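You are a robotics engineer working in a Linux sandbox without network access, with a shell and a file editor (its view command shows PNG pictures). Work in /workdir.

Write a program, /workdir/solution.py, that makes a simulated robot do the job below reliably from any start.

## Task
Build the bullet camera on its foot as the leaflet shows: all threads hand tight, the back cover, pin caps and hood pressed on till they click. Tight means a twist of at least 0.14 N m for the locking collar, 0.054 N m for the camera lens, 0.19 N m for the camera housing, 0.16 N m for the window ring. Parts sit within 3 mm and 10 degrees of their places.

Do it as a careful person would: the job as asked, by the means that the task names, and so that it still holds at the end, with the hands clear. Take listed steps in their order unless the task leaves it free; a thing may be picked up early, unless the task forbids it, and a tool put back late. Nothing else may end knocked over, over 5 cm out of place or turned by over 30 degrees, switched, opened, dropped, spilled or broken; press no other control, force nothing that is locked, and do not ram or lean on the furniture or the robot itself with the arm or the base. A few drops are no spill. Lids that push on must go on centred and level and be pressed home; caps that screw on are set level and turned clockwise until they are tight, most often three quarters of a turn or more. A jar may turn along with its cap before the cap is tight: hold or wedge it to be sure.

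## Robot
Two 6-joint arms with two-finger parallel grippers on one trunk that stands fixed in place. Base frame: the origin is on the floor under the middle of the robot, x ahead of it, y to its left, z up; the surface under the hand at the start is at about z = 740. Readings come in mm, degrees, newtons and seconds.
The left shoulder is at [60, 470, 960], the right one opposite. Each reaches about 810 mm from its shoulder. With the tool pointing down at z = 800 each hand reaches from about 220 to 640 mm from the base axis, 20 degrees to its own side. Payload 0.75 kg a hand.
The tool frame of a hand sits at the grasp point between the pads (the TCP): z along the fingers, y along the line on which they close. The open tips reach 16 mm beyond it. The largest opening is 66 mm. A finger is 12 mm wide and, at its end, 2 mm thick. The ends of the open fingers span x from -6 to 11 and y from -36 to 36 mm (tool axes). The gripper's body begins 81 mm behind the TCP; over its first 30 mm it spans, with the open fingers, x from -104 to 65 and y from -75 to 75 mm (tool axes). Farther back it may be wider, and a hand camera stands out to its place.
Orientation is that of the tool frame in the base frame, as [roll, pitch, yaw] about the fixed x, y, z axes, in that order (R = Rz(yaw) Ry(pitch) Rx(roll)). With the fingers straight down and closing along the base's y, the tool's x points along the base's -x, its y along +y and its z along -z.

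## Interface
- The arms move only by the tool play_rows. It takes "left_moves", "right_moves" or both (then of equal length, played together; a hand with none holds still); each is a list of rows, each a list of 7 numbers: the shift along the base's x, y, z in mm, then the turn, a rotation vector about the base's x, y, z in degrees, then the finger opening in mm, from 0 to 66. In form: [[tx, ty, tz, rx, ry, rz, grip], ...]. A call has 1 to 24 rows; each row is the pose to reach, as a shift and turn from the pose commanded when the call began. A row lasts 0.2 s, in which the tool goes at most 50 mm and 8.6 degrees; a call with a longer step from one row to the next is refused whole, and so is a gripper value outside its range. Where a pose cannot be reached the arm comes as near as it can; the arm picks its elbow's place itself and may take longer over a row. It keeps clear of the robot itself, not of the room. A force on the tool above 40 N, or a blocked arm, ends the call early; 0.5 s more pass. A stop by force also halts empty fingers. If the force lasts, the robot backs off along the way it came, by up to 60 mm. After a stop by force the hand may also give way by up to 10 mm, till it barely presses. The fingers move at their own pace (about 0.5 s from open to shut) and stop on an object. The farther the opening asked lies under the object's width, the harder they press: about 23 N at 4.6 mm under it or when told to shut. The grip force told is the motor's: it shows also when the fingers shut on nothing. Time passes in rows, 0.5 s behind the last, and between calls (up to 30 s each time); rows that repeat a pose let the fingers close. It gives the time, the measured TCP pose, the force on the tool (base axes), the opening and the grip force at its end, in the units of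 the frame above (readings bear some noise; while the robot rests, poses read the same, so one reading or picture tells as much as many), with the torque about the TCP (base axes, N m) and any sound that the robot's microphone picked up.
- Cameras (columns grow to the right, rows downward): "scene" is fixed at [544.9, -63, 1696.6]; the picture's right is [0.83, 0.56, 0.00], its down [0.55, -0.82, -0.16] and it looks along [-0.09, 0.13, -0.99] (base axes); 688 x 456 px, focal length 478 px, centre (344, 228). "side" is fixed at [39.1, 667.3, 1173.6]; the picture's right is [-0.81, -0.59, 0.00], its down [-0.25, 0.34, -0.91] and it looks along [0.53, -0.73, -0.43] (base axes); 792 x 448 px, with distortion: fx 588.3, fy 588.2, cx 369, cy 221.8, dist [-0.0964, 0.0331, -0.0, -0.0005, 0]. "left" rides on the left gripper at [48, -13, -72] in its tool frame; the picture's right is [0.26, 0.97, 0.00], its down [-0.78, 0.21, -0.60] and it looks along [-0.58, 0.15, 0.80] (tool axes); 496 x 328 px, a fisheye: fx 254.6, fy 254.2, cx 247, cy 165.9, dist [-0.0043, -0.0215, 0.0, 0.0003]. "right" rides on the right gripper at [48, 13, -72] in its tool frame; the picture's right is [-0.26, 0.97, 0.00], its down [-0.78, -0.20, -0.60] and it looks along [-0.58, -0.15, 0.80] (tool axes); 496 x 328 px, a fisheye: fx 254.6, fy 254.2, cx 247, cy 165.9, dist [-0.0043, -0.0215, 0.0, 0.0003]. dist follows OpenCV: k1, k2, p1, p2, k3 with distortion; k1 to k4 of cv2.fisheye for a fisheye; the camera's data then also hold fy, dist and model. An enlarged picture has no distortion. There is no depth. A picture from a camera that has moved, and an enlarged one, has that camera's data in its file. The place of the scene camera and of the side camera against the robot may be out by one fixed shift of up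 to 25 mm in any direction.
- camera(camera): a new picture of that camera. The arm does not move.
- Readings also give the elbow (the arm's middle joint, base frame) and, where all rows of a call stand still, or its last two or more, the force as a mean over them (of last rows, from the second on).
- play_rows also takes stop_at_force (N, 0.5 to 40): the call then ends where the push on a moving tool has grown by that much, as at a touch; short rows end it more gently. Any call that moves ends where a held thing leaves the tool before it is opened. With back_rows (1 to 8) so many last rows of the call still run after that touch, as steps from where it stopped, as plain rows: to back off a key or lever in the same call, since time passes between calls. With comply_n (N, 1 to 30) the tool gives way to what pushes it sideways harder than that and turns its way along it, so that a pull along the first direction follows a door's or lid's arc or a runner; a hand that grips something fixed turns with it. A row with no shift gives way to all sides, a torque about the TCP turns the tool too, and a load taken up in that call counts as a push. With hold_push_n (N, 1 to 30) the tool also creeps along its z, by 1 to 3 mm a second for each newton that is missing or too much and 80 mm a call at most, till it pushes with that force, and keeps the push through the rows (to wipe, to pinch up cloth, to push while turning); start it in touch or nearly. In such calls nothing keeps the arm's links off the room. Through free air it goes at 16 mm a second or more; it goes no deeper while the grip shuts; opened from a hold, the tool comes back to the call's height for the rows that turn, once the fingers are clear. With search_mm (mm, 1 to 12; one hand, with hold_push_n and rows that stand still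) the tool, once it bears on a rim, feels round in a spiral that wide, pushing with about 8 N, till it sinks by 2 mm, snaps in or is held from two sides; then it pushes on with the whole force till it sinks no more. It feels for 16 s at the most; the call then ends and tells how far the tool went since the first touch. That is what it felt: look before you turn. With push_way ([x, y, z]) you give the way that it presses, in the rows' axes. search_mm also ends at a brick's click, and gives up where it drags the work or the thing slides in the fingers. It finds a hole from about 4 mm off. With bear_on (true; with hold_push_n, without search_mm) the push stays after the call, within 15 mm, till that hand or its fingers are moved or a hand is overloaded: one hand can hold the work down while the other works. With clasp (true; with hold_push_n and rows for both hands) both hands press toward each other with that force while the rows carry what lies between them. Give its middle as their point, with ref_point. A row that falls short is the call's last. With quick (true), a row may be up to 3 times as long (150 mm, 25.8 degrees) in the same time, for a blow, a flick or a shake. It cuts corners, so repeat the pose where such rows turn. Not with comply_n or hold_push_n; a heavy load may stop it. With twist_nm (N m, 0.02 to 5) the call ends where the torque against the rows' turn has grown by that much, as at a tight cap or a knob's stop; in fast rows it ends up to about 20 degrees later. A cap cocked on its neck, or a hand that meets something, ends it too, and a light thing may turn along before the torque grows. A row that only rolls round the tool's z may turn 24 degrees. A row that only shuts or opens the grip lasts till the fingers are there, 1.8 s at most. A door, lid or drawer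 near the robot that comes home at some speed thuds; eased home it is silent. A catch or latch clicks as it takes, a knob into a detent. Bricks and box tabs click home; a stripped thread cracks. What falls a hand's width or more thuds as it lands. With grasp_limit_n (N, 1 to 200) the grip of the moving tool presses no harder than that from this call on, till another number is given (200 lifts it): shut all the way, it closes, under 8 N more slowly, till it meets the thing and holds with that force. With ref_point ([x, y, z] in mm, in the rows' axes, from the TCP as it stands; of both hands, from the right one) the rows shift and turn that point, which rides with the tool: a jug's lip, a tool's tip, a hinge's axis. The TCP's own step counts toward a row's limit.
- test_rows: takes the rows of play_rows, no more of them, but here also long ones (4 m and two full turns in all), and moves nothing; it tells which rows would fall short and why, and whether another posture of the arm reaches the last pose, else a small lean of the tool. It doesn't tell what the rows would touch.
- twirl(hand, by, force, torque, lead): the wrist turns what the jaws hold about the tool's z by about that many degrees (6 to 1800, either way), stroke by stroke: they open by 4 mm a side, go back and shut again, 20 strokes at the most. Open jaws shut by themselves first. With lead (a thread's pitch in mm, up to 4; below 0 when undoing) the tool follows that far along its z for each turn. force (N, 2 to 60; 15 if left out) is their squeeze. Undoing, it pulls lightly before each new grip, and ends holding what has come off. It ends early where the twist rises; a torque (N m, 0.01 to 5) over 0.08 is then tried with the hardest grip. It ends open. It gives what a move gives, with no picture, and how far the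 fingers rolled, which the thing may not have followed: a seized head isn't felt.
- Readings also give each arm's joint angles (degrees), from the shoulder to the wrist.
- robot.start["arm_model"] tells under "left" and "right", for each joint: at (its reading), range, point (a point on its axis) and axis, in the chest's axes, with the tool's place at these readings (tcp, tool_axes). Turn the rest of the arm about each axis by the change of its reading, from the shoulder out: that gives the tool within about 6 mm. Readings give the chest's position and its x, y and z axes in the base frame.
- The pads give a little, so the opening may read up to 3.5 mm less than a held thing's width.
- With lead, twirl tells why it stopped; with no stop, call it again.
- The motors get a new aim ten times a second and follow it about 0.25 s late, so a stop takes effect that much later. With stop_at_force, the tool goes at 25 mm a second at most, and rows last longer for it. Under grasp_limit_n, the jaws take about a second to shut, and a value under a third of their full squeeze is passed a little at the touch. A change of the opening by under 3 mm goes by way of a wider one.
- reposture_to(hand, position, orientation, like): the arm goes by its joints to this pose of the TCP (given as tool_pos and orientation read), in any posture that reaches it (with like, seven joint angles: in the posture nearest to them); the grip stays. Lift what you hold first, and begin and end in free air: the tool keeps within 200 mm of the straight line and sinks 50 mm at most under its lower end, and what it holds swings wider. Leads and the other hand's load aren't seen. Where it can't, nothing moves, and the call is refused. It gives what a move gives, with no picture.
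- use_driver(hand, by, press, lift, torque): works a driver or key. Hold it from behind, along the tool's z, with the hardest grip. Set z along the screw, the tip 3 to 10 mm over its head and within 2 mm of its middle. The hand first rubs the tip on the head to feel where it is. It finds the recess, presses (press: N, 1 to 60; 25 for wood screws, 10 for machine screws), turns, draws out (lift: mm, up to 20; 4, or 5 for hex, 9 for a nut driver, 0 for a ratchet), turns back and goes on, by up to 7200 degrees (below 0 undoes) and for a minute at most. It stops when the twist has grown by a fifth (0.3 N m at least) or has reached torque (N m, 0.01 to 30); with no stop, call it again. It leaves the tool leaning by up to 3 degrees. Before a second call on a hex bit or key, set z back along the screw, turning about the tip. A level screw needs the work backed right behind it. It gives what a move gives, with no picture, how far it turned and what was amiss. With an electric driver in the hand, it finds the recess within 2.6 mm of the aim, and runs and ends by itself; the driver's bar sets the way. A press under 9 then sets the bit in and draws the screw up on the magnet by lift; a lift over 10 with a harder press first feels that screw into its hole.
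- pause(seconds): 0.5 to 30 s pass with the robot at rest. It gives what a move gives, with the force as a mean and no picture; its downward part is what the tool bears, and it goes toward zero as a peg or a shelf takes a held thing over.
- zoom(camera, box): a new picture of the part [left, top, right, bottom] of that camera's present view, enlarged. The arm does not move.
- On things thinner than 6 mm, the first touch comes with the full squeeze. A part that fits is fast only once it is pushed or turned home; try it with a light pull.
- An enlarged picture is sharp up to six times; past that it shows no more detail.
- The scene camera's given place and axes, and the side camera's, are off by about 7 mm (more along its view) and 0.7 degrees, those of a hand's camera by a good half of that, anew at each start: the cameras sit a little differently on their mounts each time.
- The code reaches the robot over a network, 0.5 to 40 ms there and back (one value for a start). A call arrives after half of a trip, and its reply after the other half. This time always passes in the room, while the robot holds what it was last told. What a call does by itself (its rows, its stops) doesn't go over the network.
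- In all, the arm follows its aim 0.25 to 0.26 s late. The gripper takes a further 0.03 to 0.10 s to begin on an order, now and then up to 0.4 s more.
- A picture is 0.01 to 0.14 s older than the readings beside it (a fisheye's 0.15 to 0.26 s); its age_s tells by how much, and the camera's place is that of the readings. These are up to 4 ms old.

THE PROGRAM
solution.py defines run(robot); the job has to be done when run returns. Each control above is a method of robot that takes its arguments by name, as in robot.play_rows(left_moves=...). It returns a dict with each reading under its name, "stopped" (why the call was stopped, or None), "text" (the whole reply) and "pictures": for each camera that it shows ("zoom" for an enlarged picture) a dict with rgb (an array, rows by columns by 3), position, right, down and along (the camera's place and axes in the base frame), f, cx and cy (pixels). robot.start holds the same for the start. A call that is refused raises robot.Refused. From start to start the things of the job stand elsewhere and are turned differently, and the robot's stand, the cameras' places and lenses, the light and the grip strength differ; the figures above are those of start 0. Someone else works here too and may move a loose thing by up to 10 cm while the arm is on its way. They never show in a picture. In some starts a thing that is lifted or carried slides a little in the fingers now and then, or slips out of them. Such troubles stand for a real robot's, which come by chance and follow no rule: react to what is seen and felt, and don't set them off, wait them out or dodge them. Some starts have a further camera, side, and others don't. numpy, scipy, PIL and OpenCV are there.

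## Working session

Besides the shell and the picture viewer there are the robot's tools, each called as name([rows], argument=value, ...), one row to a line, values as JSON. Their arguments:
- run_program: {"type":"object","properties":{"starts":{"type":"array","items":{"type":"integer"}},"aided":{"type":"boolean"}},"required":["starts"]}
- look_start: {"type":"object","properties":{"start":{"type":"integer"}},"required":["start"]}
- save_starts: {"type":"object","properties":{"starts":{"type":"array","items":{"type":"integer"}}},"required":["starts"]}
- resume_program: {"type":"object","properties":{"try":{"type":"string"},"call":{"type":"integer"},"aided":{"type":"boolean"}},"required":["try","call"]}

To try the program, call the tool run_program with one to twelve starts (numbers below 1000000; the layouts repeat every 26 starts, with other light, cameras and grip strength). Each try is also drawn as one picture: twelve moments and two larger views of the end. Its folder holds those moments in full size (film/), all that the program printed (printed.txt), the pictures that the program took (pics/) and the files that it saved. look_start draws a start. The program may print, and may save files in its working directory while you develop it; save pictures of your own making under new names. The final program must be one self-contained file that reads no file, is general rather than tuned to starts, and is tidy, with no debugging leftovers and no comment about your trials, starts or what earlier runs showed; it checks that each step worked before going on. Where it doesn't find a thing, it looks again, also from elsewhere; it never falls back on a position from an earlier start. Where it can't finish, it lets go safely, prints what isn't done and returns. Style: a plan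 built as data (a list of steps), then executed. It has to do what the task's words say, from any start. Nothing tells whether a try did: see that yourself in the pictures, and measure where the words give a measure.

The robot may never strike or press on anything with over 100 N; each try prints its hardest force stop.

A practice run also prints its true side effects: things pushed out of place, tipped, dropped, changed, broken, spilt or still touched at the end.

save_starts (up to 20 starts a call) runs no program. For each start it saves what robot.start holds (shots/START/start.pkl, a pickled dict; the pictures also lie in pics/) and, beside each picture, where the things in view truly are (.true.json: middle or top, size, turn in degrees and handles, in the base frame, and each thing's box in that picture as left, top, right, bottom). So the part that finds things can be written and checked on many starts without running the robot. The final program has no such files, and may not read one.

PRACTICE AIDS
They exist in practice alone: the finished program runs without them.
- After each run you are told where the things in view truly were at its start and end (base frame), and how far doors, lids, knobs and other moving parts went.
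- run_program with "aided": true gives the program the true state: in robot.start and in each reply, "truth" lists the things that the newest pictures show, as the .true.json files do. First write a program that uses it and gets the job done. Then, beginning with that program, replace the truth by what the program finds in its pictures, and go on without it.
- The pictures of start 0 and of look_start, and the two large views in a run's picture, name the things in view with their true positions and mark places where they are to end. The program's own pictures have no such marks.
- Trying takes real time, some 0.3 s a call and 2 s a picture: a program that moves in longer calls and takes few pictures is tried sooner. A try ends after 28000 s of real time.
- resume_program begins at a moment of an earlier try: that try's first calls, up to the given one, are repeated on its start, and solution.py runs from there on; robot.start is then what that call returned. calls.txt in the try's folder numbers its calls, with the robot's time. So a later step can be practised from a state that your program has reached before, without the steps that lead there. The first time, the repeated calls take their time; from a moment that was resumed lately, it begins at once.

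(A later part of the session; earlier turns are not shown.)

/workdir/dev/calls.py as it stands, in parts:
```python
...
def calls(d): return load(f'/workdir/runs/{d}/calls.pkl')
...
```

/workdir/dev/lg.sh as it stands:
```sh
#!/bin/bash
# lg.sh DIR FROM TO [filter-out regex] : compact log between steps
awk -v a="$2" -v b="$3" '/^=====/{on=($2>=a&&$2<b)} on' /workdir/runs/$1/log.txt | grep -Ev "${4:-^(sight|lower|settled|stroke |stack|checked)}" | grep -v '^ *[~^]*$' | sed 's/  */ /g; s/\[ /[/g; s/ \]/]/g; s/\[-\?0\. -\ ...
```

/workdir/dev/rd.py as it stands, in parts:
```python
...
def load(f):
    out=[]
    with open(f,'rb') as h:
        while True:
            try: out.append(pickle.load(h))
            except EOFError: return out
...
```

View /tmp/a.png

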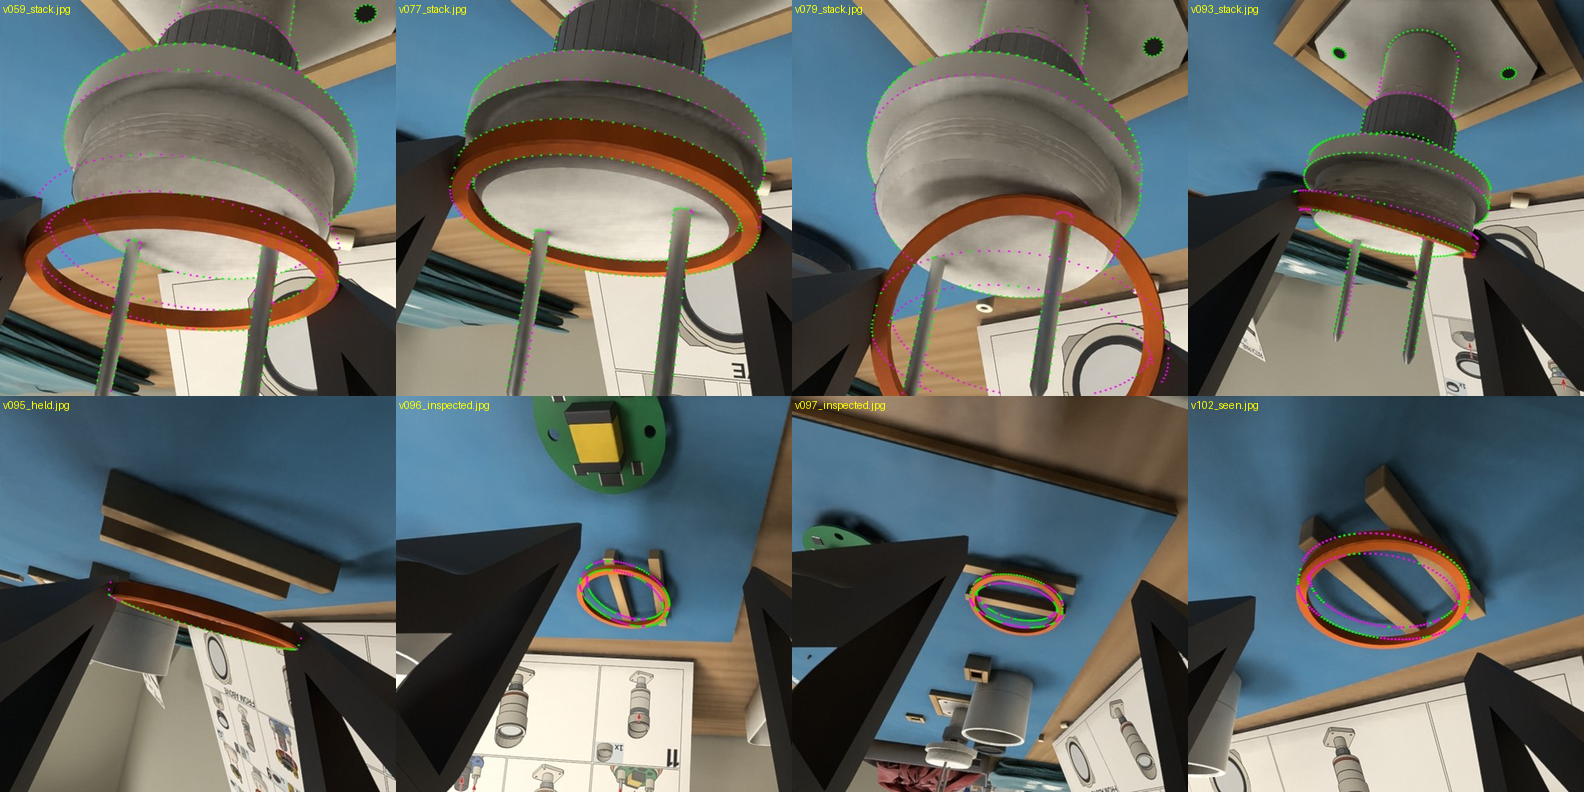

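```bash
cd /workdir && awk '/held v71 seal/,/held v79/' runs/042_start96/log.txt | grep -v "^sight" | sed 's/  */ /g' | cut -c1-130; echo; awk '/held v91 seal/,/held v95/' runs/042_start96/log.txt | grep -v "^sight" | sed 's/  */ /g' | cut -c1-130
```

```text
held v71 seal 0.94/289 [-0.9 0.9 0.7 -1. 1.1 0. ] at [-1.8 -2.6 78.7] tilt 1.6 TRUE -1 -3 78.0 y-62 t2
stack v73 0.75/694 [-0.2 0. 0.1 0. -0.2 -0. ] at [-0.4 0.4 30.1] tilt 0.2 [-0.3 -1.3 1.2]
held v73 seal 0.93/291 [ 0. -0. -0. -0. 0. 0.] at [-0. 1.1 76.6] tilt 0.4 TRUE 1 1 76.0 y-60 t0
settled 0 [0.44 0.67 5.07]
settled 6 [ 0.09 -0.05 -0.61]
lower 0 [ 0.86 -0.76 4.09] [-14.3 16.7 4.4]
lower 0 [0.14 0.55 3.4 ] [-0.7 -1.2 -2.8]
lower 0 [0.36 0.34 3.7 ] [ 9.1 -12. -1.7]
lower 1 [-1.09 -1.41 6.05] [-8.7 11.4 -1.3]
lower 0 [-1.21 -1.46 5.08] [ 13.1 -18.6 -2.1]
lower 1 [-1.14 -1.39 4.95] [ 13.3 -17.2 -1.4]
lower 2 [-1.13 -1.32 4.93] [ 12.7 -18.2 -0.2]
lower 3 [-1.1 -1.33 4.79] [ 13. -15.1 0.5]
lower 4 [-1.02 -1.24 4.95] [ 10.5 -16. 2.2]
lower 5 [-0.96 -1.18 4.88] [ 8.9 -15.5 1.6]
lower 6 [-0.73 -1.23 4.86] [ 5.9 -8.4 3.5]
lower 7 [-0.66 -1.2 4.8 ] [ 8.9 -14.7 3.8]
lower 8 [-0.41 -1.18 4.7 ] [ 9.1 -12.4 4.5]
stack v75 0.82/771 [ 0.8 -0. 0.2 -0.1 -0. -0.7] at [ 0.6 0.4 30.2] tilt 0.1 [-0.7 -1.1 0.9]
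held v75 seal 0.89/282 [-0.1 0.1 0.1 0.9 0.9 0. ] at [-1.4 -1.6 67.4] tilt 0.1 TRUE -1 -2 67.0 y-61 t0
inserted [-1.91 -2.01 11.2 0.08 -0.02 0.27]
stack v77 0.80/676 [-0.1 1.1 0.4 -0.7 -0.3 0.4] at [ 0.5 1.4 30.4] tilt 0.8 [-0.7 -1.5 1.2]
held v77 seal 0.89/226 [ 0.1 -0.3 0.1 -3.5 -3.4 -0.2] at [-0.7 2.6 64.7] tilt 3.9 TRUE 0 2 65.0 y-61 t4
stack v79 0.76/713 [ 0.1 -1. 0. 0.2 0.1 0.8] at [ 0.7 0. 30. ] tilt 0.2 [-0.8 -1.3 1.4]
held v79 seal 0.15/220 [ 1.4 -0.9 1.3 -3.7 -3.4 -0.1] at [ 8. 5.1 87.7] tilt 6.0 TRUE 7 6 88.0 y-55 t50

held v91 seal 0.53/304 [-1.5 1.8 0.9 0.5 -0.9 0. ] at [-3.2 -2.1 76.5] tilt 0.9 TRUE -3 -2 76.0 y-78 t2
settled 5 [1.36 0.86 2.91]
settled 4 [0.35 0.07 0.09]
lower 0 [ 0.57 -0.25 6.29] [-4.2 3. 3.8]
lower 0 [ 0.6 -0.91 6.42] [-0.9 -0.3 3.5]
lower 0 [ 0.19 -0.3 7.28] [-12.1 15.4 2.1]
lower 0 [ 0.21 -0.4 4.98] [-13.1 14.7 3.4]
lower 0 [-0.84 1.08 2.95] [ 9.2 -9.5 -4.6]
lower 0 [ 0.06 -0.91 3.18] [-13.3 13.9 5.8]
lower 1 [-0.01 -0.79 3.18] [-8.7 9.4 1.5]
lower 2 [-0.1 0.23 2.22] [-0.6 2.8 -2.1]
lower 0 [ 0.41 -0.91 2.47] [ 8.6 -8.7 1.1]
lower 1 [-0.46 0.38 2.44] [ 14.3 -15.3 -5. ]
lower 2 [-0.18 -0.13 2.94] [ 9.3 -9.5 -2. ]
lower 3 [-0.46 0.51 2.93] [-0.9 1.8 -2.9]
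lower 4 [ 1.35 -2.31 3.21] [ 1.2 -0.6 4.9]
lower 5 [-0.04 -0.23 2.1 ] [-8.4 7.7 0. ]
lower 6 [ 0.78 -1. 0.45] [ 8.9 -6.5 2.1]
stack v93 0.80/836 [ 0.1 0. 0.1 0.2 -0.2 -0.2] at [ 0.6 -0.1 30.1] tilt 0.3 [-1.2 -1.6 1.3]
held v93 seal 0.65/172 [-1.2 0.1 -0.5 9.7 5.5 0.1] at [-0.4 -1.7 62.2] tilt 11.2 TRUE 1 -2 62.0 y-79 t13
inserted [-0.98 -1.53 6.06 10.24 4.37 0.26]
TROUBLE the seal has turned too far in the fingers 
held v95 seal 0.84/49 [ 0.3 2.2 -1.7 10.1 0.9 -0.3] at [ 47. 233.1 19.5] tilt 10.0 TRUE 49 231 20.0 y-99 t2
```

```bash
cd /workdir && for d in runs/03[678]_start* runs/042_start*; do echo -n "$(basename $d): "; awk '/^=====/{on=($2==2)} on' $d/log.txt | grep -E "^(plan|inserted|TROUBLE)" | sed -E 's/^plan seal .*cost ([0-9.]+) (left|right) lean ([0-9]+) grasp ([-0-9]+).*/P(c\1 l\3)/; s/^inserted ([-0-9.]+ )?//; s/  */ /g; s/TROUBLE.*/T/' | grep -v "^plan" | tr '\n' ' ' | sed -E 's/(\.[0-9])[0-9]/\1/g' | cut -c1-230; echo; done
```

```text
036_start0: P(c3.3 l25) [ 0.0 -0.4 6.1 -0.0 -1.9 0.0] 

036_start12: P(c2.3 l15) [ 0.3 0.0 4.7 -1.6 0.7 -0.4] 

036_start16: P(c3.2 l25) [-0.3 0.2 5.4 1.8 -1.2 -0.0] 

036_start2: P(c3.2 l25) [ 0.1 -0.4 6.5 0.6 -0.0 0.1] 

036_start21: P(c3.7 l25) [ 0.0 -0.4 6.3 0.9 -1.5 0.3] 

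036_start5: P(c3.3 l25) [ 0.4 -0.0 5.3 4.7 3.6 -0.8] 

036_start8: P(c4.7 l35) [-0.4 -0.1 5.5 1.8 1.4 -0.6] 

036_start9: P(c3.2 l25) [ 0.2 -0.8 5.4 4.3 5.5 -0.5] [-0.5 -0.3 5.1 3.2 4.3 -0.8] 

037_start1: P(c2.3 l15) [-0.0 0. 3.7 4.7 5.3 -0.2] [ 0.4 -0.2 5.3 5.6 9.2 0.2] [ 1.0 -0.4 5.8 6. 9.5 0.0] T 

037_start10: P(c3.4 l25) [-0.3 0.3 4.6 -0.2 -0.2 1.2] 

037_start11: P(c8.9 l40) [-0.7 0.4 6.0 1.4 -2.2 -1.7] 

037_start13: P(c2.3 l15) [0.7 0.4 4.7 1.3 3.7 0.7] 

037_start15: P(c3.2 l25) [-0.1 0.6 5.4 1.2 0.6 1.5] 

037_start17: P(c9.2 l40) T P(c9.1 l40) [ 0.2 -0.1 6.4 0.6 0.3 -0.7] 

037_start18: P(c7.8 l40) [-0.7 0.6 7.5 0.7 0.6 0.4] [-0.6 0.7 7.3 0.8 1.2 -0.0] [-0.8 0.6 7.4 0.4 0.4 0.9 ] [-0.1 0.5 7.4 0.6 0.7 0.2] [-0.4 -0.1 7.5 1.0 1.1 0.5] [-0.1 -0.2 7.2 -0.6 -0.0 0.6] T P(c8.2 l40) [-0.4 0.5 5.3 -0.8 -3.3 -0.0] 

037_start23: P(c2.6 l15) [ 0.4 -0.0 5.7 0.1 0.9 0.0] 

037_start3: P(c3.3 l25) [ 0.5 -0.9 11.9 0.5 0.8 0.1] [ 0.1 -0.4 6.4 1.8 2.1 0.1] 

037_start4: 
037_start6: P(c7.7 l40) [-0.9 0.9 8.5 0.0 1.6 -0.6] [-0.7 0.3 8.6 1.0 2.6 -0.1] [-0.5 0.3 9.5 3.4 3.8 -0.3] [-0.3 0.8 8.5 0.2 2.1 -0.0] [ 0.9 -0.3 9.3 1.1 2.0 0.6] [ 0.7 0.1 8.7 -0.0 1.6 0.3] T P(c8.4 l40) [-0.5 -0.4 5.2 -1.2 -1.8 0.0] 

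037_start7: P(c3.2 l25) [ 0.4 -0.3 5.8 0.3 -0.0 -0.0] 

038_start1: P(c2.3 l15) [-0.0 0.4 2.7 0.7 0.5 0.8] 

038_start13: P(c2.3 l15) [ 0.3 0.1 4.7 -0.1 0.0 0.6] 

038_start14: P(c3.3 l25) [ 0.4 -0.0 7.0 0.2 -2.3 0.7] 

038_start19: P(c8.7 l45) [ 0.0 0.0 5.7 1.2 -0.5 -1.0] 

038_start20: P(c7.3 l40) [-0.4 0.4 6.5 2.5 -1.2 -0.8] 

038_start22: P(c4.6 l35) [-0.3 0.3 6.5 3.1 3.4 -0.5] 

038_start24: P(c3.3 l25) [ 0.4 -0.3 5.6 -1.8 -0.1 0.2] 

038_start25: P(c3.3 l25) [0.1 0.5 5.7 3.3 4.7 1.0] 

038_start3: P(c3.3 l25) [ 0.1 -0.0 5.3 1.4 5.1 0.2] 

038_start4: P(c2.5 l15) [-0.2 0.6 5.6 -0.9 1.3 -1.0] 

038_start6: P(c7.5 l40) [-0.7 1.0 9.3 -0.7 2.3 -0.7] [-0.0 -0.1 7.4 0.0 0.4 -0.7] 

038_start7: P(c3.2 l25) [-0.7 0.4 5.5 0.6 0.9 0.1] 

042_start100: P(c4.5 l35) [-0.3 -0.1 6.4 1.9 -1.6 -0.4] 

042_start78: P(c3.3 l25) [-0.2 0.5 6.1 2.1 5.1 -0.5] 

042_start79: P(c2.3 l15) [ 0.4 -0.0 4.4 2.9 4.3 0.1] 

042_start80: P(c3.2 l25) [-0.2 -0.0 7.7 5.8 2.2 0.5] [-0.5 0.3 8.2 0.8 1.0 0.5 ] [ 0.4 -0.3 8.0 -0.1 -0.6 0.0] [0.6 0.0 8.1 1.0 1.0 0.6] [-0.0 -0.4 8.2 1.7 2.5 0.4] [ 0.2 -0.3 8.1 0.8 0.8 -0.1] [ 0.6 -0.3 8.5 0.9 1.7 0.1] [ 0.3 -0.3 8.4 0.0 0.

042_start82: P(c2.5 l15) [-0.4 -0.1 4.9 -0.9 1.0 -0.0] 

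042_start83: P(c3.3 l25) [-0.4 -0.3 6.1 0.0 0.7 0.2] 

042_start86: P(c4.6 l35) [-0.5 -0.2 5.3 5.2 1.0 -0.3] 

042_start87: P(c3.2 l25) [-0.4 -0.2 5.5 3.3 2.3 0.1] 

042_start91: P(c2.3 l15) [ 0.5 0.2 5.7 -1.7 0.5 0.2] 

042_start93: P(c3.3 l25) [ 0.3 -0.2 4.7 0.6 -0.1 -0.0] 

042_start96: P(c8.0 l40) T P(c8.0 l40) [-1.9 -2.0 11.2 0.0 -0.0 0.2] T P(c8.5 l45) [-0.9 -1.5 6.0 10.2 4.3 0.2] T P(c11.0 l32) T T P(c10.8 l36) T P(c12.5 l43) T P(c11.0 l32) T 

042_start98: P(c7.1 l40) [ 0.2 0.1 6.6 1.3 0.4 -0.1] 
```

```bash
cd /workdir && dev/lg.sh 042_start96 -1 1 '^(sight|lower|settled|checked|swing|stack|thread|placed|fingers)' | cut -c1-150 | head -70; sed -n 1,61p src/e_kinematics.py | grep -n "LOWEST\|HIGHEST"
```

```text
===== -1 survey t 0.0 call 0 cpu 1 real 0 rss 98
found cover q0.75 [-97. 318. 28.] t0 y-6 TRUE -97 318 -10.0 y173 t0
found housing q0.92 [45. 90. 27.] t0 y-0 TRUE 45 90 0.0 y83 t0
found hood q0.86 [-204. -121. 24.] t0 y-121 TRUE -203 -121 -0.5 y-112 t0
found window q0.80 [36. -173. 8.] t0 y-0 TRUE 36 -173 0.0 y103 t0
found collar q0.74 [-75. -7. 6.] t0 y-0 TRUE -75 -7 0.0 y-12 t0
found lens q0.85 [13. -294. 13.] t0 y-0 TRUE 12 -293 0.0 y2 t0
found cap q0.88 [-93. 162. 6.] t0 y0 TRUE -93 162 0.0 y-92 t0
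found spacer q0.79 [83. 34. 6.] t0 y0 TRUE 82 34 -0.5 y167 t0
found cap q0.58 [-186. -29. 6.] t0 y180 TRUE -186 -29 0.0 y44 t0
found spacer q0.68 [-37. -324. -4.] t0 y179 TRUE -37 -323 -10.5 y42 t0
found spacer q0.58 [118. -122. -4.] t0 y0 TRUE 117 -121 -10.5 y69 t0
found spacer q0.53 [-200. -52. 2.] t85 y93 TRUE 82 34 -0.5 y167 t0
inspected v1 collar 0.90/0 at [-75.2 -7. 0.1] tilt 0.0 TRUE -75 -7 0.0 y-12 t0
inspected v3 cap 0.77/0 at [-187.1 -29.5 -0.1] tilt 0.0 TRUE -186 -29 0.0 y44 t0
inspected v5 spacer 0.53/0 at [-37.3 -324.2 -9.8] tilt 0.0 TRUE -37 -323 -10.5 y42 t0
inspected v7 spacer 0.88/0 at [118.4 -120.9 -10.] tilt 0.0 TRUE 117 -121 -10.5 y69 t0
inspected v9 spacer 0.00/0 at [-190.9 -60.2 2.] tilt 25.0 TRUE 82 34 -0.5 y167 t0
found spacer q0.53 [-200. -52. 2.] t85 y93 TRUE 82 34 -0.5 y167 t0
inspected v11 spacer 0.00/0 at [-194.1 -58.7 4.6] tilt 90.0 TRUE 82 34 -0.5 y167 t0
found spacer q0.49 [-200. -11. 2.] t91 y93 TRUE 82 34 -0.5 y167 t0
inspected v13 spacer 0.15/0 at [-189.8 -20.5 0.] tilt 0.0 TRUE 82 34 -0.5 y167 t0
found spacer q0.49 [-200. -11. 2.] t91 y93 TRUE 82 34 -0.5 y167 t0
inspected v15 spacer 0.19/0 at [-191.3 -20.8 0.] tilt 0.0 TRUE 82 34 -0.5 y167 t0
found spacer q0.57 [-200. -52. 2.] t86 y93 TRUE 82 34 -0.5 y167 t0
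inspected v17 spacer 0.00/0 at [-194.2 -62.1 4.6] tilt 85.7 TRUE 82 34 -0.5 y167 t0
found spacer q0.53 [120. 16. -5.] t97 y1 TRUE 120 17 -11.5 y-3 t90
inspected v19 spacer 0.66/0 at [115.6 17.1 -5.6] tilt 91.5 TRUE 120 17 -11.5 y-3 t90
missing []
===== 0 collar t 397.1 call 226 cpu 92 real 567 rss 253
plan spacer [83. 34. 6.] tilt 0 cost 10.4 right lean 35 grasp 35 w 9.0 22.0 to [-170. 83. 0.] t0 t 397.1
seen v21 spacer 0.99/0 [-0.1 0.2 -0.4 0.3 -0.5 0.] at [82.9 34.3 -0.4] tilt 0.6 TRUE 82 34 -0.5 y167 t0
closed 7.6 [-0.81 -0.45 -0.93]
held v22 spacer 0.93/44 [0.2 0.2 1.2 1. 0.5 0.] at [-169.2 83.1 14.3] tilt 0.9 TRUE -169 82 14.5 y-130 t1
sweep right 9.75 [0.11 -0.99 0.] [34.09 66.33 46.84 15.93 22.8 12.73]
seen v23 spacer 0.93/0 [-1.1 -0.2 0.2 0. 1. -0.1] at [114.5 17. -5.4] tilt 92.5 TRUE 120 17 -11.5 y-3 t90
swept 2 [118.9 24.21 -2.22] [-9.1 -4.7 2.4]
swept 5 [121.04 19.2 -0.72] [17.2 11.8 -6.7]
swept 8 [119.01 15.55 -1.84] [17.3 12.3 -7.1]
swept 11 [119.98 14.01 -1.69] [2. 2.1 -4.]
swept 14 [120.63 11.86 -2.17] [16.8 11.4 -6.8]
swept 17 [120.68 6.91 -2.93] [17.4 11.5 -6.3]
swept 20 [121.07 4.76 -3.18] [0.2 2.6 -5.3]
swept 23 [122.24 -0.75 -3.66] [17.2 10.2 -7.]
swept 26 [122.8 -2.32 -4.04] [4.5 1.1 -5.6]
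swept 29 [122.55 -4.87 -3.8] [16.7 9.8 -7.]
swept 32 [123.68 -6.91 -2.62] [-4.7 -1.6 -3.8]
swept 35 [122.38 -11.59 -4.15] [15.8 8.5 -8.7]
swept 38 [123.6 -14.89 -4.23] [-2.9 0.3 -2.9]
swept 41 [125.52 -15.92 -2.08] [-5.5 -1. -2.]
swept 44 [122.82 -19.93 -3.87] [16.2 8.8 -7.5]
swept 47 [124.5 -23.04 -3.88] [-3.4 -0.1 0.]
swept 50 [126.32 -25.7 -2.93] [2.7 1.7 -4.2]
swept 53 [124.7 -28.71 -3.89] [16. 8.6 -8.3]
swept 56 [125.38 -31.68 -4.23] [-3. -1.1 -4.4]
swept 59 [127.76 -35.13 -3.08] [-1. 0.5 -3.6]
swept 62 [126.69 -37.95 -2.98] [15.6 8.4 -8.]
swept 65 [126.66 -40.75 -3.84] [1.7 2.9 -6.5]
swept 68 [129.62 -42.36 -0.66] [-5.7 -1.6 -1.3]
swept 71 [127.48 -46.23 -4.86] [14.4 7.3 -7.7]
swept 74 [127.74 -49.03 -4.17] [14.2 7.5 -7.7]
swept 77 [128.43 -53.07 -4.68] [-0.6 0. -4.9]
inspected v24 spacer 0.07/0 at [139.5 -68.7 -5.3] tilt 91.9 TRUE 137 -36 -11.5 y54 t90
TROUBLE the spacer has rolled away 
found spacer q0.56 [-200. -53. 2.] t86 y93 TRUE -168 82 -0.5 y-130 t0
inspected v26 spacer 0.00/0 at [-195.5 -66.2 4.6] tilt 86.3 TRUE -168 82 -0.5 y-130 t0
found spacer q0.44 [-200. -14. 6.] t0 y-0 TRUE -168 82 -0.5 y-130 t0
inspected v28 spacer 0.00/0 at [-192. -11.2 2.] tilt 25.0 TRUE -168 82 -0.5 y-130 t0
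found spacer q0.40 [-200. 62. 3.] t93 y92 TRUE -168 82 -0.5 y-130 t0
inspected v30 spacer 0.27/0 at [-206.7 51.7 4.4] tilt 89.1 TRUE -168 82 -0.5 y-130 t0
5:LOWEST = np.array([-166, -91, 27, -146, 16, -164])
6:HIGHEST = np.array([166, 68.5, 146, 146, 116, 164])
```

```bash
cd /workdir && dev/lg.sh 042_start79 10 99 '^(sight|lower|settled|checked)' | cut -c1-170 | head -50
```

```text
===== 10 infrared t 1178.8 call 884 cpu 115 real 1859 rss 254
plan infrared [-135. 155. 12.] tilt 0 cost 1.3 left lean 15 grasp 15 w 44.6 58.0 LAST t 1178.8
seen v113 infrared 0.86/0 [0.2 0.7 -0.2 0.8 0.2 0.1] at [-134.8 155.7 7.8] tilt 0.8 TRUE -135 155 7.5 y0 t0
closed 43.2 [1.87 -0.52 0.71]
STOPPED stopped in row 11 (left hand): the held thing left the tool; the commanded pose is now the measured one
TROUBLE the infrared left the fingers 
found infrared q0.65 [-42. 77. 4.] t0 y142 TRUE -41 77 -0.5 y-38 t0
inspected v114 infrared 0.83/0 at [-41.6 76.9 0.2] tilt 0.0 TRUE -41 77 -0.5 y-38 t0
plan infrared [-42. 77. 4.] tilt 0 cost 8.5 left lean 0 grasp 0 w 44.6 58.0 to [-135. 155. 8.] t0 t 1294.5
seen v116 infrared 0.97/0 [-0.5 0.2 0.4 0.2 0.1 0.1] at [-42.1 77.2 0.6] tilt 0.2 TRUE -41 77 -0.5 y-38 t0
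closed 43.7 [0.87 0.77 -0.95]
held v117 infrared 0.90/231 [0.6 -0.2 -0. -0.2 -0.1 1.2] at [-136.5 156.5 18.8] tilt 0.4 TRUE -135 156 18.5 y-28 t0
plan infrared [-136. 156. 12.] tilt 0 cost 1.0 left lean 15 grasp 15 w 44.6 58.0 LAST t 1321.0
seen v118 infrared 0.93/0 [0.8 -0.9 0.3 0.2 0.1 0.8] at [-134.8 154.7 8.3] tilt 0.3 TRUE -134 155 7.5 y-30 t0
closed 43.7 [0.28 -0.02 -0.27]
STOPPED stopped in row 22 (left hand): the held thing left the tool; the commanded pose is now the measured one
TROUBLE the infrared left the fingers 
found infrared q0.42 [-22. 72. 11.] t7 y95 TRUE -21 71 -0.5 y-81 t180
inspected v119 infrared 0.26/0 at [-18.9 74.1 -0.] tilt 0.0 TRUE -21 71 -0.5 y-81 t180
stack v121 0.68/325 [0.1 -1.2 -0.2 0.1 -0.1 -0.4] at [0.3 -0.1 29.8] tilt 0.1 [-0.5 -0. 1.]
placed v121 infrared 0.19/289 [-0.4 -0.4 -5. 1.2 0.1 -1.1] at [-0. -0.4 90.] tilt 1.2 TRUE -21 71 -0.5 y-81 t180
TROUBLE no infrared is in sight 
found infrared q0.51 [-22. 71. 11.] t1 y99 TRUE -21 71 -0.5 y-81 t180
inspected v123 infrared 0.29/0 at [-18.9 74.1 -0.1] tilt 0.0 TRUE -21 71 -0.5 y-81 t180
stack v125 0.76/341 [-0.2 0.4 0.6 0.3 -0.1 -0.4] at [0.2 0.4 30.6] tilt 0.3 [-0. -0.2 -0.]
placed v125 infrared 0.21/314 [-0.6 -0.7 -4. -0. -0.3 0.3] at [-0.4 -0.2 91.] tilt 0.3 TRUE -21 71 -0.5 y-81 t180
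TROUBLE no infrared is in sight 
found infrared q0.51 [-22. 71. 12.] t1 y98 TRUE -21 71 -0.5 y-81 t180
inspected v127 infrared 0.28/0 at [-18.9 74.3 0.] tilt 0.0 TRUE -21 71 -0.5 y-81 t180
stack v129 0.75/328 [-0.5 -0.7 0.2 0.1 -0. -0.1] at [-0.2 -0.2 30.2] tilt 0.1 [-0.1 -0.3 0.8]
placed v129 infrared 0.18/293 [-0.3 -0.2 -4.7 1. 0. -0.6] at [-0.5 -0.3 90.3] tilt 1.0 TRUE -21 71 -0.5 y-81 t180
TROUBLE no infrared is in sight 
found infrared q0.53 [-22. 71. 11.] t1 y-82 TRUE -21 71 -0.5 y-81 t180
inspected v131 infrared 0.29/0 at [-21.7 71.2 0.1] tilt 0.0 TRUE -21 71 -0.5 y-81 t180
stack v133 0.72/315 [0.1 -0.2 -0. 0. 0.1 0.2] at [-0.1 -0.3 30.] tilt 0.1 [0. 0.2 0.5]
placed v133 infrared 0.23/303 [0. -0.2 -4.5 1.1 -1. 1.] at [-0.1 -0.5 90.5] tilt 1.5 TRUE -21 71 -0.5 y-81 t180
TROUBLE no infrared is in sight 
found infrared q0.39 [-22. 71. 11.] t2 y-135 TRUE -21 71 -0.5 y-81 t180
inspected v135 infrared 0.26/0 at [-21.5 71.3 0.1] tilt 0.0 TRUE -21 71 -0.5 y-81 t180
stack v137 0.79/307 [0.4 0.5 0.4 0.3 -0.1 0.] at [0.3 0.2 30.4] tilt 0.3 [0. 0.2 0.1]
placed v137 infrared 0.23/311 [-0.6 -0.5 -4.2 1. 0. 0.9] at [-0.3 -0.2 90.8] tilt 1.0 TRUE -21 71 -0.5 y-81 t180
TROUBLE no infrared is in sight 
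found infrared q0.52 [-22. 71. 12.] t1 y98 TRUE -21 71 -0.5 y-81 t180
inspected v139 infrared 0.28/0 at [-21.3 71.1 0.] tilt 0.0 TRUE -21 71 -0.5 y-81 t180
stack v141 0.75/315 [-0. -0.4 -0.1 0.1 -0. -0.1] at [0.3 -0.1 29.9] tilt 0.1 [-0.2 -0.1 0.6]
placed v141 infrared 0.22/297 [0.1 -0.6 -4.8 0.8 -0.7 0.7] at [0.4 -0.6 90.2] tilt 1.1 TRUE -21 71 -0.5 y-81 t180
TROUBLE no infrared is in sight 
GAVE UP the infrared could not be put on
```

```bash
cd /workdir && dev/lg.sh 042_start82 9 99 '^(sight|lower|settled|checked)' | cut -c1-170 | head -90
```

```text
===== 9 lens t 1065.8 call 771 cpu 179 real 1506 rss 258
plan lens [149. -257. 0.] tilt 89 cost 16.8 right lean 29 grasp 110 w 16.0 29.0 to [-146. -78. 8.] t90 t 1065.8
seen v106 lens 0.80/0 [0.7 -0.6 -0.6 0.4 -0.1 -0.6] at [145.8 -270.6 -0.9] tilt 88.2 TRUE 149 -257 -15.0 y73 t90
unsettled [-0.22 -0.56 1.49]
plan lens [149. -258. -1.] tilt 88 cost 19.9 right lean 30 grasp 110 w 16.0 29.0 to [-146. -78. 8.] t90 t 1090.4
seen v107 lens 0.79/0 [-0.4 0.5 -0.5 -0.1 0. -0.2] at [145.4 -270.1 -1.5] tilt 88.3 TRUE 149 -257 -15.0 y73 t90
unsettled [0.01 0.14 1.74]
plan lens [149. -258. -1.] tilt 88 cost 22.0 right lean 41 grasp 95 w 16.0 29.0 to [-146. -78. 8.] t90 t 1112.8
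seen v108 lens 0.66/0 [-4.8 1.7 0.1 0.4 -0.1 -0.5] at [140.5 -268.3 -1.3] tilt 87.9 TRUE 143 -254 -15.0 y72 t90
closed 12.8 [-0.85 -0.17 0.49]
plan lens [144. -256. -1.] tilt 88 cost 22.6 right lean 26 grasp 105 w 16.0 29.0 to [-179. -26. 8.] t90 t 1135.7
seen v109 lens 0.77/0 [-1.7 1.1 -0.8 0.5 -0.1 0.1] at [138.8 -267.2 -2.1] tilt 87.5 TRUE 141 -254 -15.0 y72 t90
unsettled [-1.03 0.3 1.8]
plan lens [143. -255. -2.] tilt 87 cost 23.5 right lean 30 grasp 101 w 16 38.0 to [-133. -66. 7.] t87 t 1160.2
seen v110 lens 0.80/0 [-2.2 -0.5 1.1 -0.3 0.2 -1.4] at [136.6 -267.7 -1.] tilt 87.8 TRUE 141 -255 -15.0 y70 t90
closed 27.2 [-0.38 0.15 0.67]
held v111 lens 0.32/107 [-2. -0.2 9.7 -3.6 -32.7 -3.3] at [-135.3 -67.5 30.2] tilt 120.6 TRUE -151 -66 8.0 y-119 t96
STOPPED stopped in row 2 (right hand): the force on the tool passed its limit at 40 N (the readings are from after the stop); the commanded pose is now the measured one
TROUBLE the right arm was stopped 
held v112 lens 0.32/109 [-0.3 0.1 -0. 0. 0.6 -0.] at [-138. -62.8 47.1] tilt 86.8 TRUE -119 -63 35.0 y22 t69
STOPPED stopped in row 4 (right hand): the force on the tool passed its limit at 40 N (the readings are from after the stop); the commanded pose is now the measured one
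TROUBLE the right arm was stopped 
held v113 lens 0.29/108 [0.9 -0. -0.1 0. -0.4 -0.1] at [-142.3 -63. 45.8] tilt 86.9 TRUE -124 -63 34.0 y24 t71
STOPPED stopped in row 4 (right hand): the force on the tool passed its limit at 40 N (the readings are from after the stop); the commanded pose is now the measured one
TROUBLE the right arm was stopped 
held v114 lens 0.34/109 [-0.5 -0.8 0.1 -0. 1.1 0.2] at [-143.7 -63.2 46.5] tilt 88.4 TRUE -124 -63 35.0 y23 t70
STOPPED stopped in row 4 (right hand): the force on the tool passed its limit at 40 N (the readings are from after the stop); the commanded pose is now the measured one
TROUBLE the right arm was stopped 
held v115 lens 0.41/110 [-4.2 -0.6 0.4 -0.1 10. 0.5] at [-146.1 -62.2 47.4] tilt 97.3 TRUE -123 -62 36.0 y21 t70
inspected v116 lens 0.00/0 at [-112.2 -71.2 2.5] tilt 25.0 TRUE -101 -42 0.0 y140 t180
TROUBLE the lens has rolled away 
found lens q0.81 [-101. -42. 13.] t0 y-0 TRUE -101 -42 0.0 y140 t180
plan lens [-101. -42. 13.] tilt 0 cost 0.6 left lean 20 grasp 20 w 16.0 29.0 LAST t 1323.1
seen v118 lens 0.48/0 [-1. 0.6 -0.4 0.2 0.4 -0.] at [-102.2 -41.4 -0.6] tilt 0.4 TRUE -101 -42 0.0 y140 t180
closed 14.4 [0.33 -0.38 -0.27]
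stack v119 0.87/298 [-1.2 0.8 0.6 0.1 -0.3 -0.] at [-1. 0.9 80.2] tilt 0.3 [0.4 0.1 0.1]
held v119 lens 0.57/231 [1.4 -1.1 -0.3 -0.3 -0.6 -0.] at [1.9 1.4 95.6] tilt 0.6 TRUE 2 1 96.0 y151 t179
stack v121 0.83/263 [-0.4 -0.8 0.5 0.2 -0.5 0.] at [-1. 0.2 80.1] tilt 0.6 [0.7 0.5 0.]
held v121 lens 0.65/203 [-0.1 -0. 0. -0. 0.2 -0.] at [-1.6 0.1 88.9] tilt 0.2 TRUE -2 0 89.0 y152 t179
inserted [-0.57 -0.14 4.59 -0.2 0.34 0.51]
stack v123 0.85/258 [-0.8 -0.3 0.8 0.2 -0.4 0.] at [-1. 0.3 80.4] tilt 0.5 [0.8 0.5 -0.4]
placed v123 lens 0.60/263 [-1.3 -0.6 2.6 -0.1 -0.3 0.] at [-1.8 0. 89.1] tilt 0.3 TRUE -2 0 90.0 y152 t180
strokes left 25 330.0 260.0
swing False 0 0 [-0.22 0.21 -1.94] [0. 0. 0.] 24.6 0.12
swing False 1 0 [0.04 1.03 -0.83] [0. 0. 0.] 24.6 0.12
swing False 0 0 [-0.9 -2.19 3.75] [0.18 -0.17 1.55] 24.6 0.07
swing False 1 0 [0.14 -0.09 -0.23] [-0.03 -0.83 0.66] 24.6 0.15
stack v125 0.82/253 [-0.4 -0.4 0.5 0.3 -0.4 0.] at [-0.9 0.2 80.1] tilt 0.5 [1. 0.9 -0.1]
placed v125 lens 0.66/238 [-0.8 -0.6 0.6 -0.3 0.4 0.] at [-1.8 -0.2 88.8] tilt 0.7 TRUE -2 0 90.0 y152 t180
thread 4.57 0 0
swing True 0 0 [1.92 1.59 -0.55] [0.89 1.58 -1.45] 15.0 -0.02
swing True 1 0 [-0.3 -1.06 -0.79] [-0.14 -0.76 0.85] 15.0 0.01
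swing True 0 0 [2.16 1.06 1.02] [0.32 1.1 -1.45] 14.7 0.02
swing True 1 0 [-0.15 -0.67 0.76] [-0.05 -0.44 0.85] 14.7 -0.03
swing True 0 0 [-0.35 0.68 -0.33] [-0.33 0.79 -1.47] 14.7 0.01
swing True 1 0 [1.29 -1.1 -0.47] [-0.01 -0.24 0.85] 14.7 0.01
swing True 0 0 [0.78 -0.85 -0.39] [-0.22 0.58 -1.47] 15.0 0.07
swing True 1 0 [0.71 -0.05 -0.49] [-0.39 0.09 0.85] 15.0 -0.03
swing True 0 0 [-0.68 1.09 -0.5] [-0.46 0.84 -1.47] 14.7 -0.04
swing True 1 0 [0.89 -0.5 -0.54] [-0.61 0.11 0.85] 14.7 0.01
stack v127 0.79/254 [-0.1 -0.6 0.7 0.2 -0.3 -0.] at [-0.4 -0. 80.3] tilt 0.4 [0.5 0.3 -0.3]
placed v127 lens 0.36/246 [-0.2 -2.5 0.1 0.7 -0.4 -0.] at [-0.2 -2.2 88.4] tilt 0.8 TRUE -2 -4 90.0 y152 t180
TROUBLE the lens is not where it was put 
stack v129 0.80/271 [-0.8 -0.3 1.1 0.1 -0.4 -0.] at [-0.7 -0.1 80.7] tilt 0.4 [0.9 0.2 -0.6]
placed v129 lens 0.36/308 [-0.6 -2.6 1.9 -0.4 0.2 0.] at [-0.7 -2.5 90.2] tilt 0.5 TRUE -2 -4 90.0 y152 t180
stack v131 0.82/262 [-0.2 -0.1 1.2 0.1 -0.4 -0.] at [-0.3 -0.1 80.8] tilt 0.4 [0.5 0.1 -0.3]
placed v131 lens 0.33/282 [-0.1 -1.9 2.4 1.6 -0.8 -0.] at [0.1 -1.8 88.9] tilt 1.8 TRUE -2 -4 90.0 y152 t180
TROUBLE no lens is in sight 
stack v133 0.81/263 [-0.7 -0.1 0.9 0.1 -0.4 -0.] at [-0.5 -0. 80.5] tilt 0.4 [1. -0. -0.3]
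placed v133 lens 0.33/278 [0.2 -1.6 2.3 2.2 -1.3 -0.] at [0.1 -1.5 88.8] tilt 2.5 TRUE -2 -4 90.0 y152 t180
TROUBLE no lens is in sight 
GAVE UP the lens could not be put on
```

```bash
cd /workdir && grep -c "" /dev/null; grep -H "TROUBLE" runs/03[5678]_start*/log.txt runs/042_start*/log.txt | sed 's/runs\///; s/\/log.txt:TROUBLE//' | sort | uniq -c | awk '{printf "%s | ", $0} END{print ""}' | sed 's/  */ /g' | fold -w 4000; python - <<'E'
import pickle,numpy as np
np.set_printoptions(precision=1,suppress=True,linewidth=200)
C=[]
with open('/workdir/runs/042_start79/calls.pkl','rb') as h:
    while True:
        try: C.append(pickle.load(h))
        except EOFError: break
for i,(n,nm,k,r) in enumerate(C):
    if r.get('stopped') and 'left the tool' in r['stopped']:
        for n,nm,k,r in C[i-3:i+1]:
            if nm=='play_rows': print(n,r['time'],len(k.get('left_moves',[])),{a:b for a,b in k.items() if 'moves' not in a},r['left_tool_pos'],r['left_grip_width'],r['left_gripper_force'],r.get('heard'))
        print(np.array(k['left_moves']))
E
```

```text
0
 6 035_start0 the camera's body is not where it was | 5 035_start8 the camera's body is not where it was | 1 035_start8 the right arm was stopped | 1 036_start0 no spacer is in sight | 1 036_start12 the infrared does not sit in the fingers as it should | 1 036_start12 the right arm was stopped | 2 036_start12 the sensor does not sit in the fingers as it should | 1 036_start2 the left arm was stopped | 5 036_start5 the camera's body is not where it was | 1 036_start5 the left arm was stopped | 1 036_start8 the cap is not down on its seat | 3 036_start8 the right arm was stopped | 1 036_start9 the infrared could not be brought into a fit grasp | 1 037_start1 no housing is in sight | 2 037_start1 the housing left the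 fingers | 1 037_start1 the power left the fingers | 1 037_start1 the seal has turned too far in the fingers | 1 037_start1 the window does not sit in the fingers as it should | 1 037_start11 the spacer is not where it was | 5 037_start13 the camera's body is not where it was | 1 037_start13 the spacer is not where it was | 1 037_start15 the spacer is not where it was | 4 037_start17 no spacer is in sight | 1 037_start17 the seal has turned too far in the fingers | 6 037_start18 the right arm was stopped | 1 037_start18 the seal does not go in | 5 037_start3 the camera's body is not where it was | 1 037_start3 the housing left the fingers | 4 037_start4 no collar is in sight | 2 037_start4 the camera's body is not where it was | 6 037_start6 no hand can take the spacer | 1 037_start6 the seal does not go in | 1 037_start6 the spacer has turned too far in the fingers | 6 037_start7 the right arm was stopped | 1 038_start1 the sensor left the fingers | 1 038_start13 no cover is in sight | 1 038_start20 the spacer does not sit in the fingers as it should | 1 038_start24 the cap is not where it was | 3 038_start4 no cap is in sight | 3 038_start4 the cap could not be brought into a fit grasp | 1 038_start4 the cap is not where it was | 1 038_start4 the left arm was stopped | 1 038_start6 the spacer is not where it was put | 1 042_start100 the cap has turned too far in the fingers | 1 042_start78 the spacer does not sit in the fingers as it should | 1 042_start78 the spacer is not where it was | 6 042_start79 no infrared is in sight | 2 042_start79 the infrared left the fingers | 1 042_start80 the seal does not go in | 1 042_start80 the spacer is not where it was | 2 042_start82 no lens is in sight | 1 042_start82 the lens has rolled away | 1 042_start82 the lens is not where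 it was put | 4 042_start82 the right arm was stopped | 1 042_start86 the lens is not where it was | 1 042_start91 the spacer is not where it was | 1 042_start93 the cap is not where it was | 1 042_start96 no seal is in sight | 1 042_start96 the seal does not sit in the fingers as it should | 2 042_start96 the seal has turned too far in the fingers | 4 042_start96 the seal is not where it was | 1 042_start96 the spacer has rolled away | 
891 1187.4 2 {} [398.1, 276.5, 772.2] 57.7 0.0 None
892 1188.9 1 {'grasp_limit_n': 18} [399.5, 276.0, 772.5] 43.2 15.5 None
893 1190.0 3 {} [400.9, 274.4, 795.2] 43.2 15.8 None
894 1192.9 11 {} [522.5, 136.3, 884.0] 25.1 0.1 None
[[   0.1   -0.    10.3   -0.1   -0.1    0.1    0. ]
 [  -0.6    0.1   31.2   -0.2   -0.     0.     0. ]
 [  -1.5   -3.9   61.1   -0.4    0.    -0.5    0. ]
 [  18.7  -23.3   56.8   -0.2    1.7   -1.     0. ]
 [  41.   -43.9   64.7   -0.6    1.9   -1.3    0. ]
 [  62.3  -65.6   72.7   -0.9    2.    -1.6    0. ]
 [  82.1  -88.5   80.6   -1.1    2.1   -1.9    0. ]
 [ 100.  -112.9   88.2   -1.2    2.2   -2.2    0. ]
 [ 115.  -139.2   95.5   -1.     2.2   -2.4    0. ]
 [ 122.1 -156.4   98.    -0.9    2.8   -0.5    0. ]
 [ 119.7 -155.7   82.8   -0.7    2.7   -2.8    0. ]]
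990 1329.8 2 {} [394.1, 273.4, 769.7] 58.4 0.1 None
991 1331.3 1 {'grasp_limit_n': 18} [394.2, 273.9, 769.6] 43.7 16.0 None
992 1332.5 3 {} [395.3, 272.3, 792.4] 44.6 0.4 None
993 1337.5 24 {} [493.9, 160.8, 881.5] 23.9 0.1 None
[[  -0.     0.3   11.     0.    -0.1    0.     0. ]
 [  -0.9    0.4   33.2   -0.    -0.1   -0.1    0. ]
 [  -2.3    0.6   66.5   -0.1   -0.    -0.3    0. ]
 [   1.7   -2.2   80.8   -0.6    0.5   -3.8    0. ]
 [   6.8   -8.4   69.3   -0.6    2.6  -10.     0. ]
 [  13.1  -15.4   70.2   -1.5    3.4  -16.2    0. ]
 [  19.4  -22.4   71.1   -2.3    3.9  -22.5    0. ]
 [  25.6  -29.2   72.1   -3.     4.4  -28.7    0. ]
 [  31.8  -36.    73.2   -3.7    4.7  -35.     0. ]
 [  37.9  -42.8   74.2   -4.3    4.9  -41.3    0. ]
 [  44.   -49.4   75.4   -4.9    5.   -47.6    0. ]
 [  49.9  -56.    76.6   -5.3    5.   -53.9    0. ]
 [  55.9  -62.5   77.8   -5.7    4.9  -60.2    0. ]
 [  61.7  -68.9   79.1   -5.9    4.6  -66.6    0. ]
 [  67.5  -75.3   80.4   -6.1    4.2  -72.9    0. ]
 [  73.2  -81.5   81.8   -6.1    3.8  -79.2    0. ]
 [  78.8  -87.7   83.2   -5.9    3.2  -85.5    0. ]
 [  84.3  -93.8   84.7   -5.7    2.5  -91.8    0. ]
 [  89.8  -99.8   86.2   -5.2    1.7  -98.1    0. ]
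 [  95.2 -105.6   87.8   -4.7    0.8 -104.4    0. ]
 [ 100.5 -111.5   89.4   -3.9   -0.1 -110.6    0. ]
 [ 105.6 -117.2   91.1   -2.9   -1.2 -116.8    0. ]
 [ 110.8 -122.8   92.8   -1.8   -2.3 -123.     0. ]
 [ 115.8 -128.3   94.6   -0.4   -3.5 -129.2    0. ]]
```

```bash
cd /workdir && cat dev/vw.py; sed -n 1,207p src/d_vision.py | grep -n "class View" -A75 | head -130
```

```text
import sys; sys.path.insert(0,'/workdir/dev')
from rd import *
import lib
lib.dbg=lambda *a:None
def views(d):
    out={}
    for n,name,lens,T,q,w,screens,parts in load(f'/workdir/runs/{d}/views.pkl'):
        out[n]=(name,lens,T,q,w,screens,parts)
    return out
def mk(v):
    name,lens,T,q,w,screens,parts=v
    pic=dict(lens,rgb=cv2.imdecode(lens['rgb'],1)); V=View(pic,T,[(gripper_shape(round(w),0.6),screens[0])] if screens else []); V.q=q
    return V,[Part(*p) for p in parts]
50:class View:
51-    """A picture, the pose of its camera, and the shapes (with poses) that may hide things in it."""
52-
53-    def __init__(self, picture, T, screens=()):
54-        self.lens = {k: v for k, v in picture.items() if k != "rgb"}
55-        self.rgb = picture["rgb"]
56-        self.T = T
57-        self.screens = list(screens)
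58-        self.slop = 0.001, 0.001            # how far the camera may be off, across and along the line of sight
59-        self.image = np.int16(cv2.GaussianBlur(np.sqrt(self.rgb.astype(np.float32) + 20) * 20, (0, 0), 0.7) * FINE)
60-        self.fields = {}
61-
62-    @functools.cached_property
63-    def colours(self):
64-        return colour_map(self.rgb)
65-
66-    def pixels(self, points):
67-        return project(self.lens, apply(inv(self.T), points))
68-
69-    def within(self, pixels, margin=3):
70-        size = np.array(self.rgb.shape[1::-1])
71-        lit = norm(pixels - size / 2, axis=-1) < 0.53 * size[0] if self.lens.get("model") == "fisheye" else True
72-        return lit & ((pixels > margin) & (pixels < size - 1 - margin)).all(-1)
73-
74-    def shows(self, points):
75-        """Which of the points lie in the picture with no screen before them."""
76-        shown = self.within(self.pixels(points))
77-        for screen, at in self.screens:
78-            shown[shown] = ~screen.hides(apply(inv(at), points[shown]), apply(inv(at), self.T[:3, 3]))
79-        return shown
80-
81-    def scale(self, point):
82-        """Pixels to a mm at that point."""
83-        return self.lens["f"] / norm(point - self.T[:3, 3])
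84-
85-    def sample(self, image, pixels):
86-        flat = pixels.reshape(len(pixels), -1, 2).astype(np.float32)
87-        values = cv2.remap(image, flat, None, cv2.INTER_LINEAR, borderMode=cv2.BORDER_REPLICATE)
88-        return np.float32(values.reshape(*pixels.shape[:-1], -1))
89-
90-    def field(self, blur):
91-        """Edge strength by direction (as a doubled angle), spread over about blur pixels."""
92-        if blur not in self.fields:
93-            image = cv2.GaussianBlur(np.float32(self.image) / FINE, (0, 0), 0.5 * blur)
94-            gx, gy = (cv2.Scharr(image, -1, *d) * (np.hypot(0.5 * blur, 1.0) / 12.8) for d in ((1, 0), (0, 1)))
95-            xx, yy, xy = (gx * gx).sum(2), (gy * gy).sum(2), (gx * gy).sum(2)
96-            total = xx + yy
97-            peak = cv2.dilate(total, np.ones((2 * int(1.5 * blur) + 1,) * 2, np.uint8))
98-            self.fields[blur] = np.int16(FINE ** 2 * np.dstack([xx - yy, 2 * xy]) / (np.sqrt(total * peak) + 14 ** 2)[..., None])
99-        return self.fields[blur]
100-
101-    def edges_of(self, shape, T, others=()):
102-        """The shape's edge points that show in this picture: places, tangents (shape frame), tags."""
103-        eye = apply(inv(T), self.T[:3, 3])
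104-        points, tangents, out, tags = shape.outline(eye)
105-        keep = np.flatnonzero(self.within(self.pixels(apply(T, points))))
106-        for screen, at in [(shape, T), *others, *self.screens]:
107-            if len(keep):
108-                loose = points[keep] + 0.1 * out[keep] + 0.3 * unit(eye - points[keep])
109-                keep = keep[~screen.hides(apply(inv(at) @ T, loose), apply(inv(at), self.T[:3, 3]))]
110-        return points[keep], tangents[keep], tags[keep]
111-
112-    def normals(self, points, tangents):
113-        pixels = self.pixels(points)
114-        along = unit(self.pixels(points + 0.05 * tangents) - pixels)
115-        return pixels, along[:, ::-1] * (1, -1)
116-
117-    def offsets(self, pixels, normals, reach):
118-        """How far along its normal each point has an edge of the picture, and how clear that is."""
119-        steps = np.arange(-int(reach) - 2, int(reach) + 3, dtype=float)
120-        sideways = normals[:, ::-1] * (1, -1)
121-        grid = pixels[:, None] + steps[:, None] * normals[:, None]
122-        rows = [self.sample(self.image, grid + k * sideways[:, None]) / FINE for k in (-1.5, 0, 1.5)]
123-        profile = sum(rows) / 3
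124-        across = norm(profile[:, 2:] - profile[:, :-2], axis=2)
125-        lengthwise = norm(rows[2] - rows[0], axis=2)[:, 2:-2] / 1.5
```

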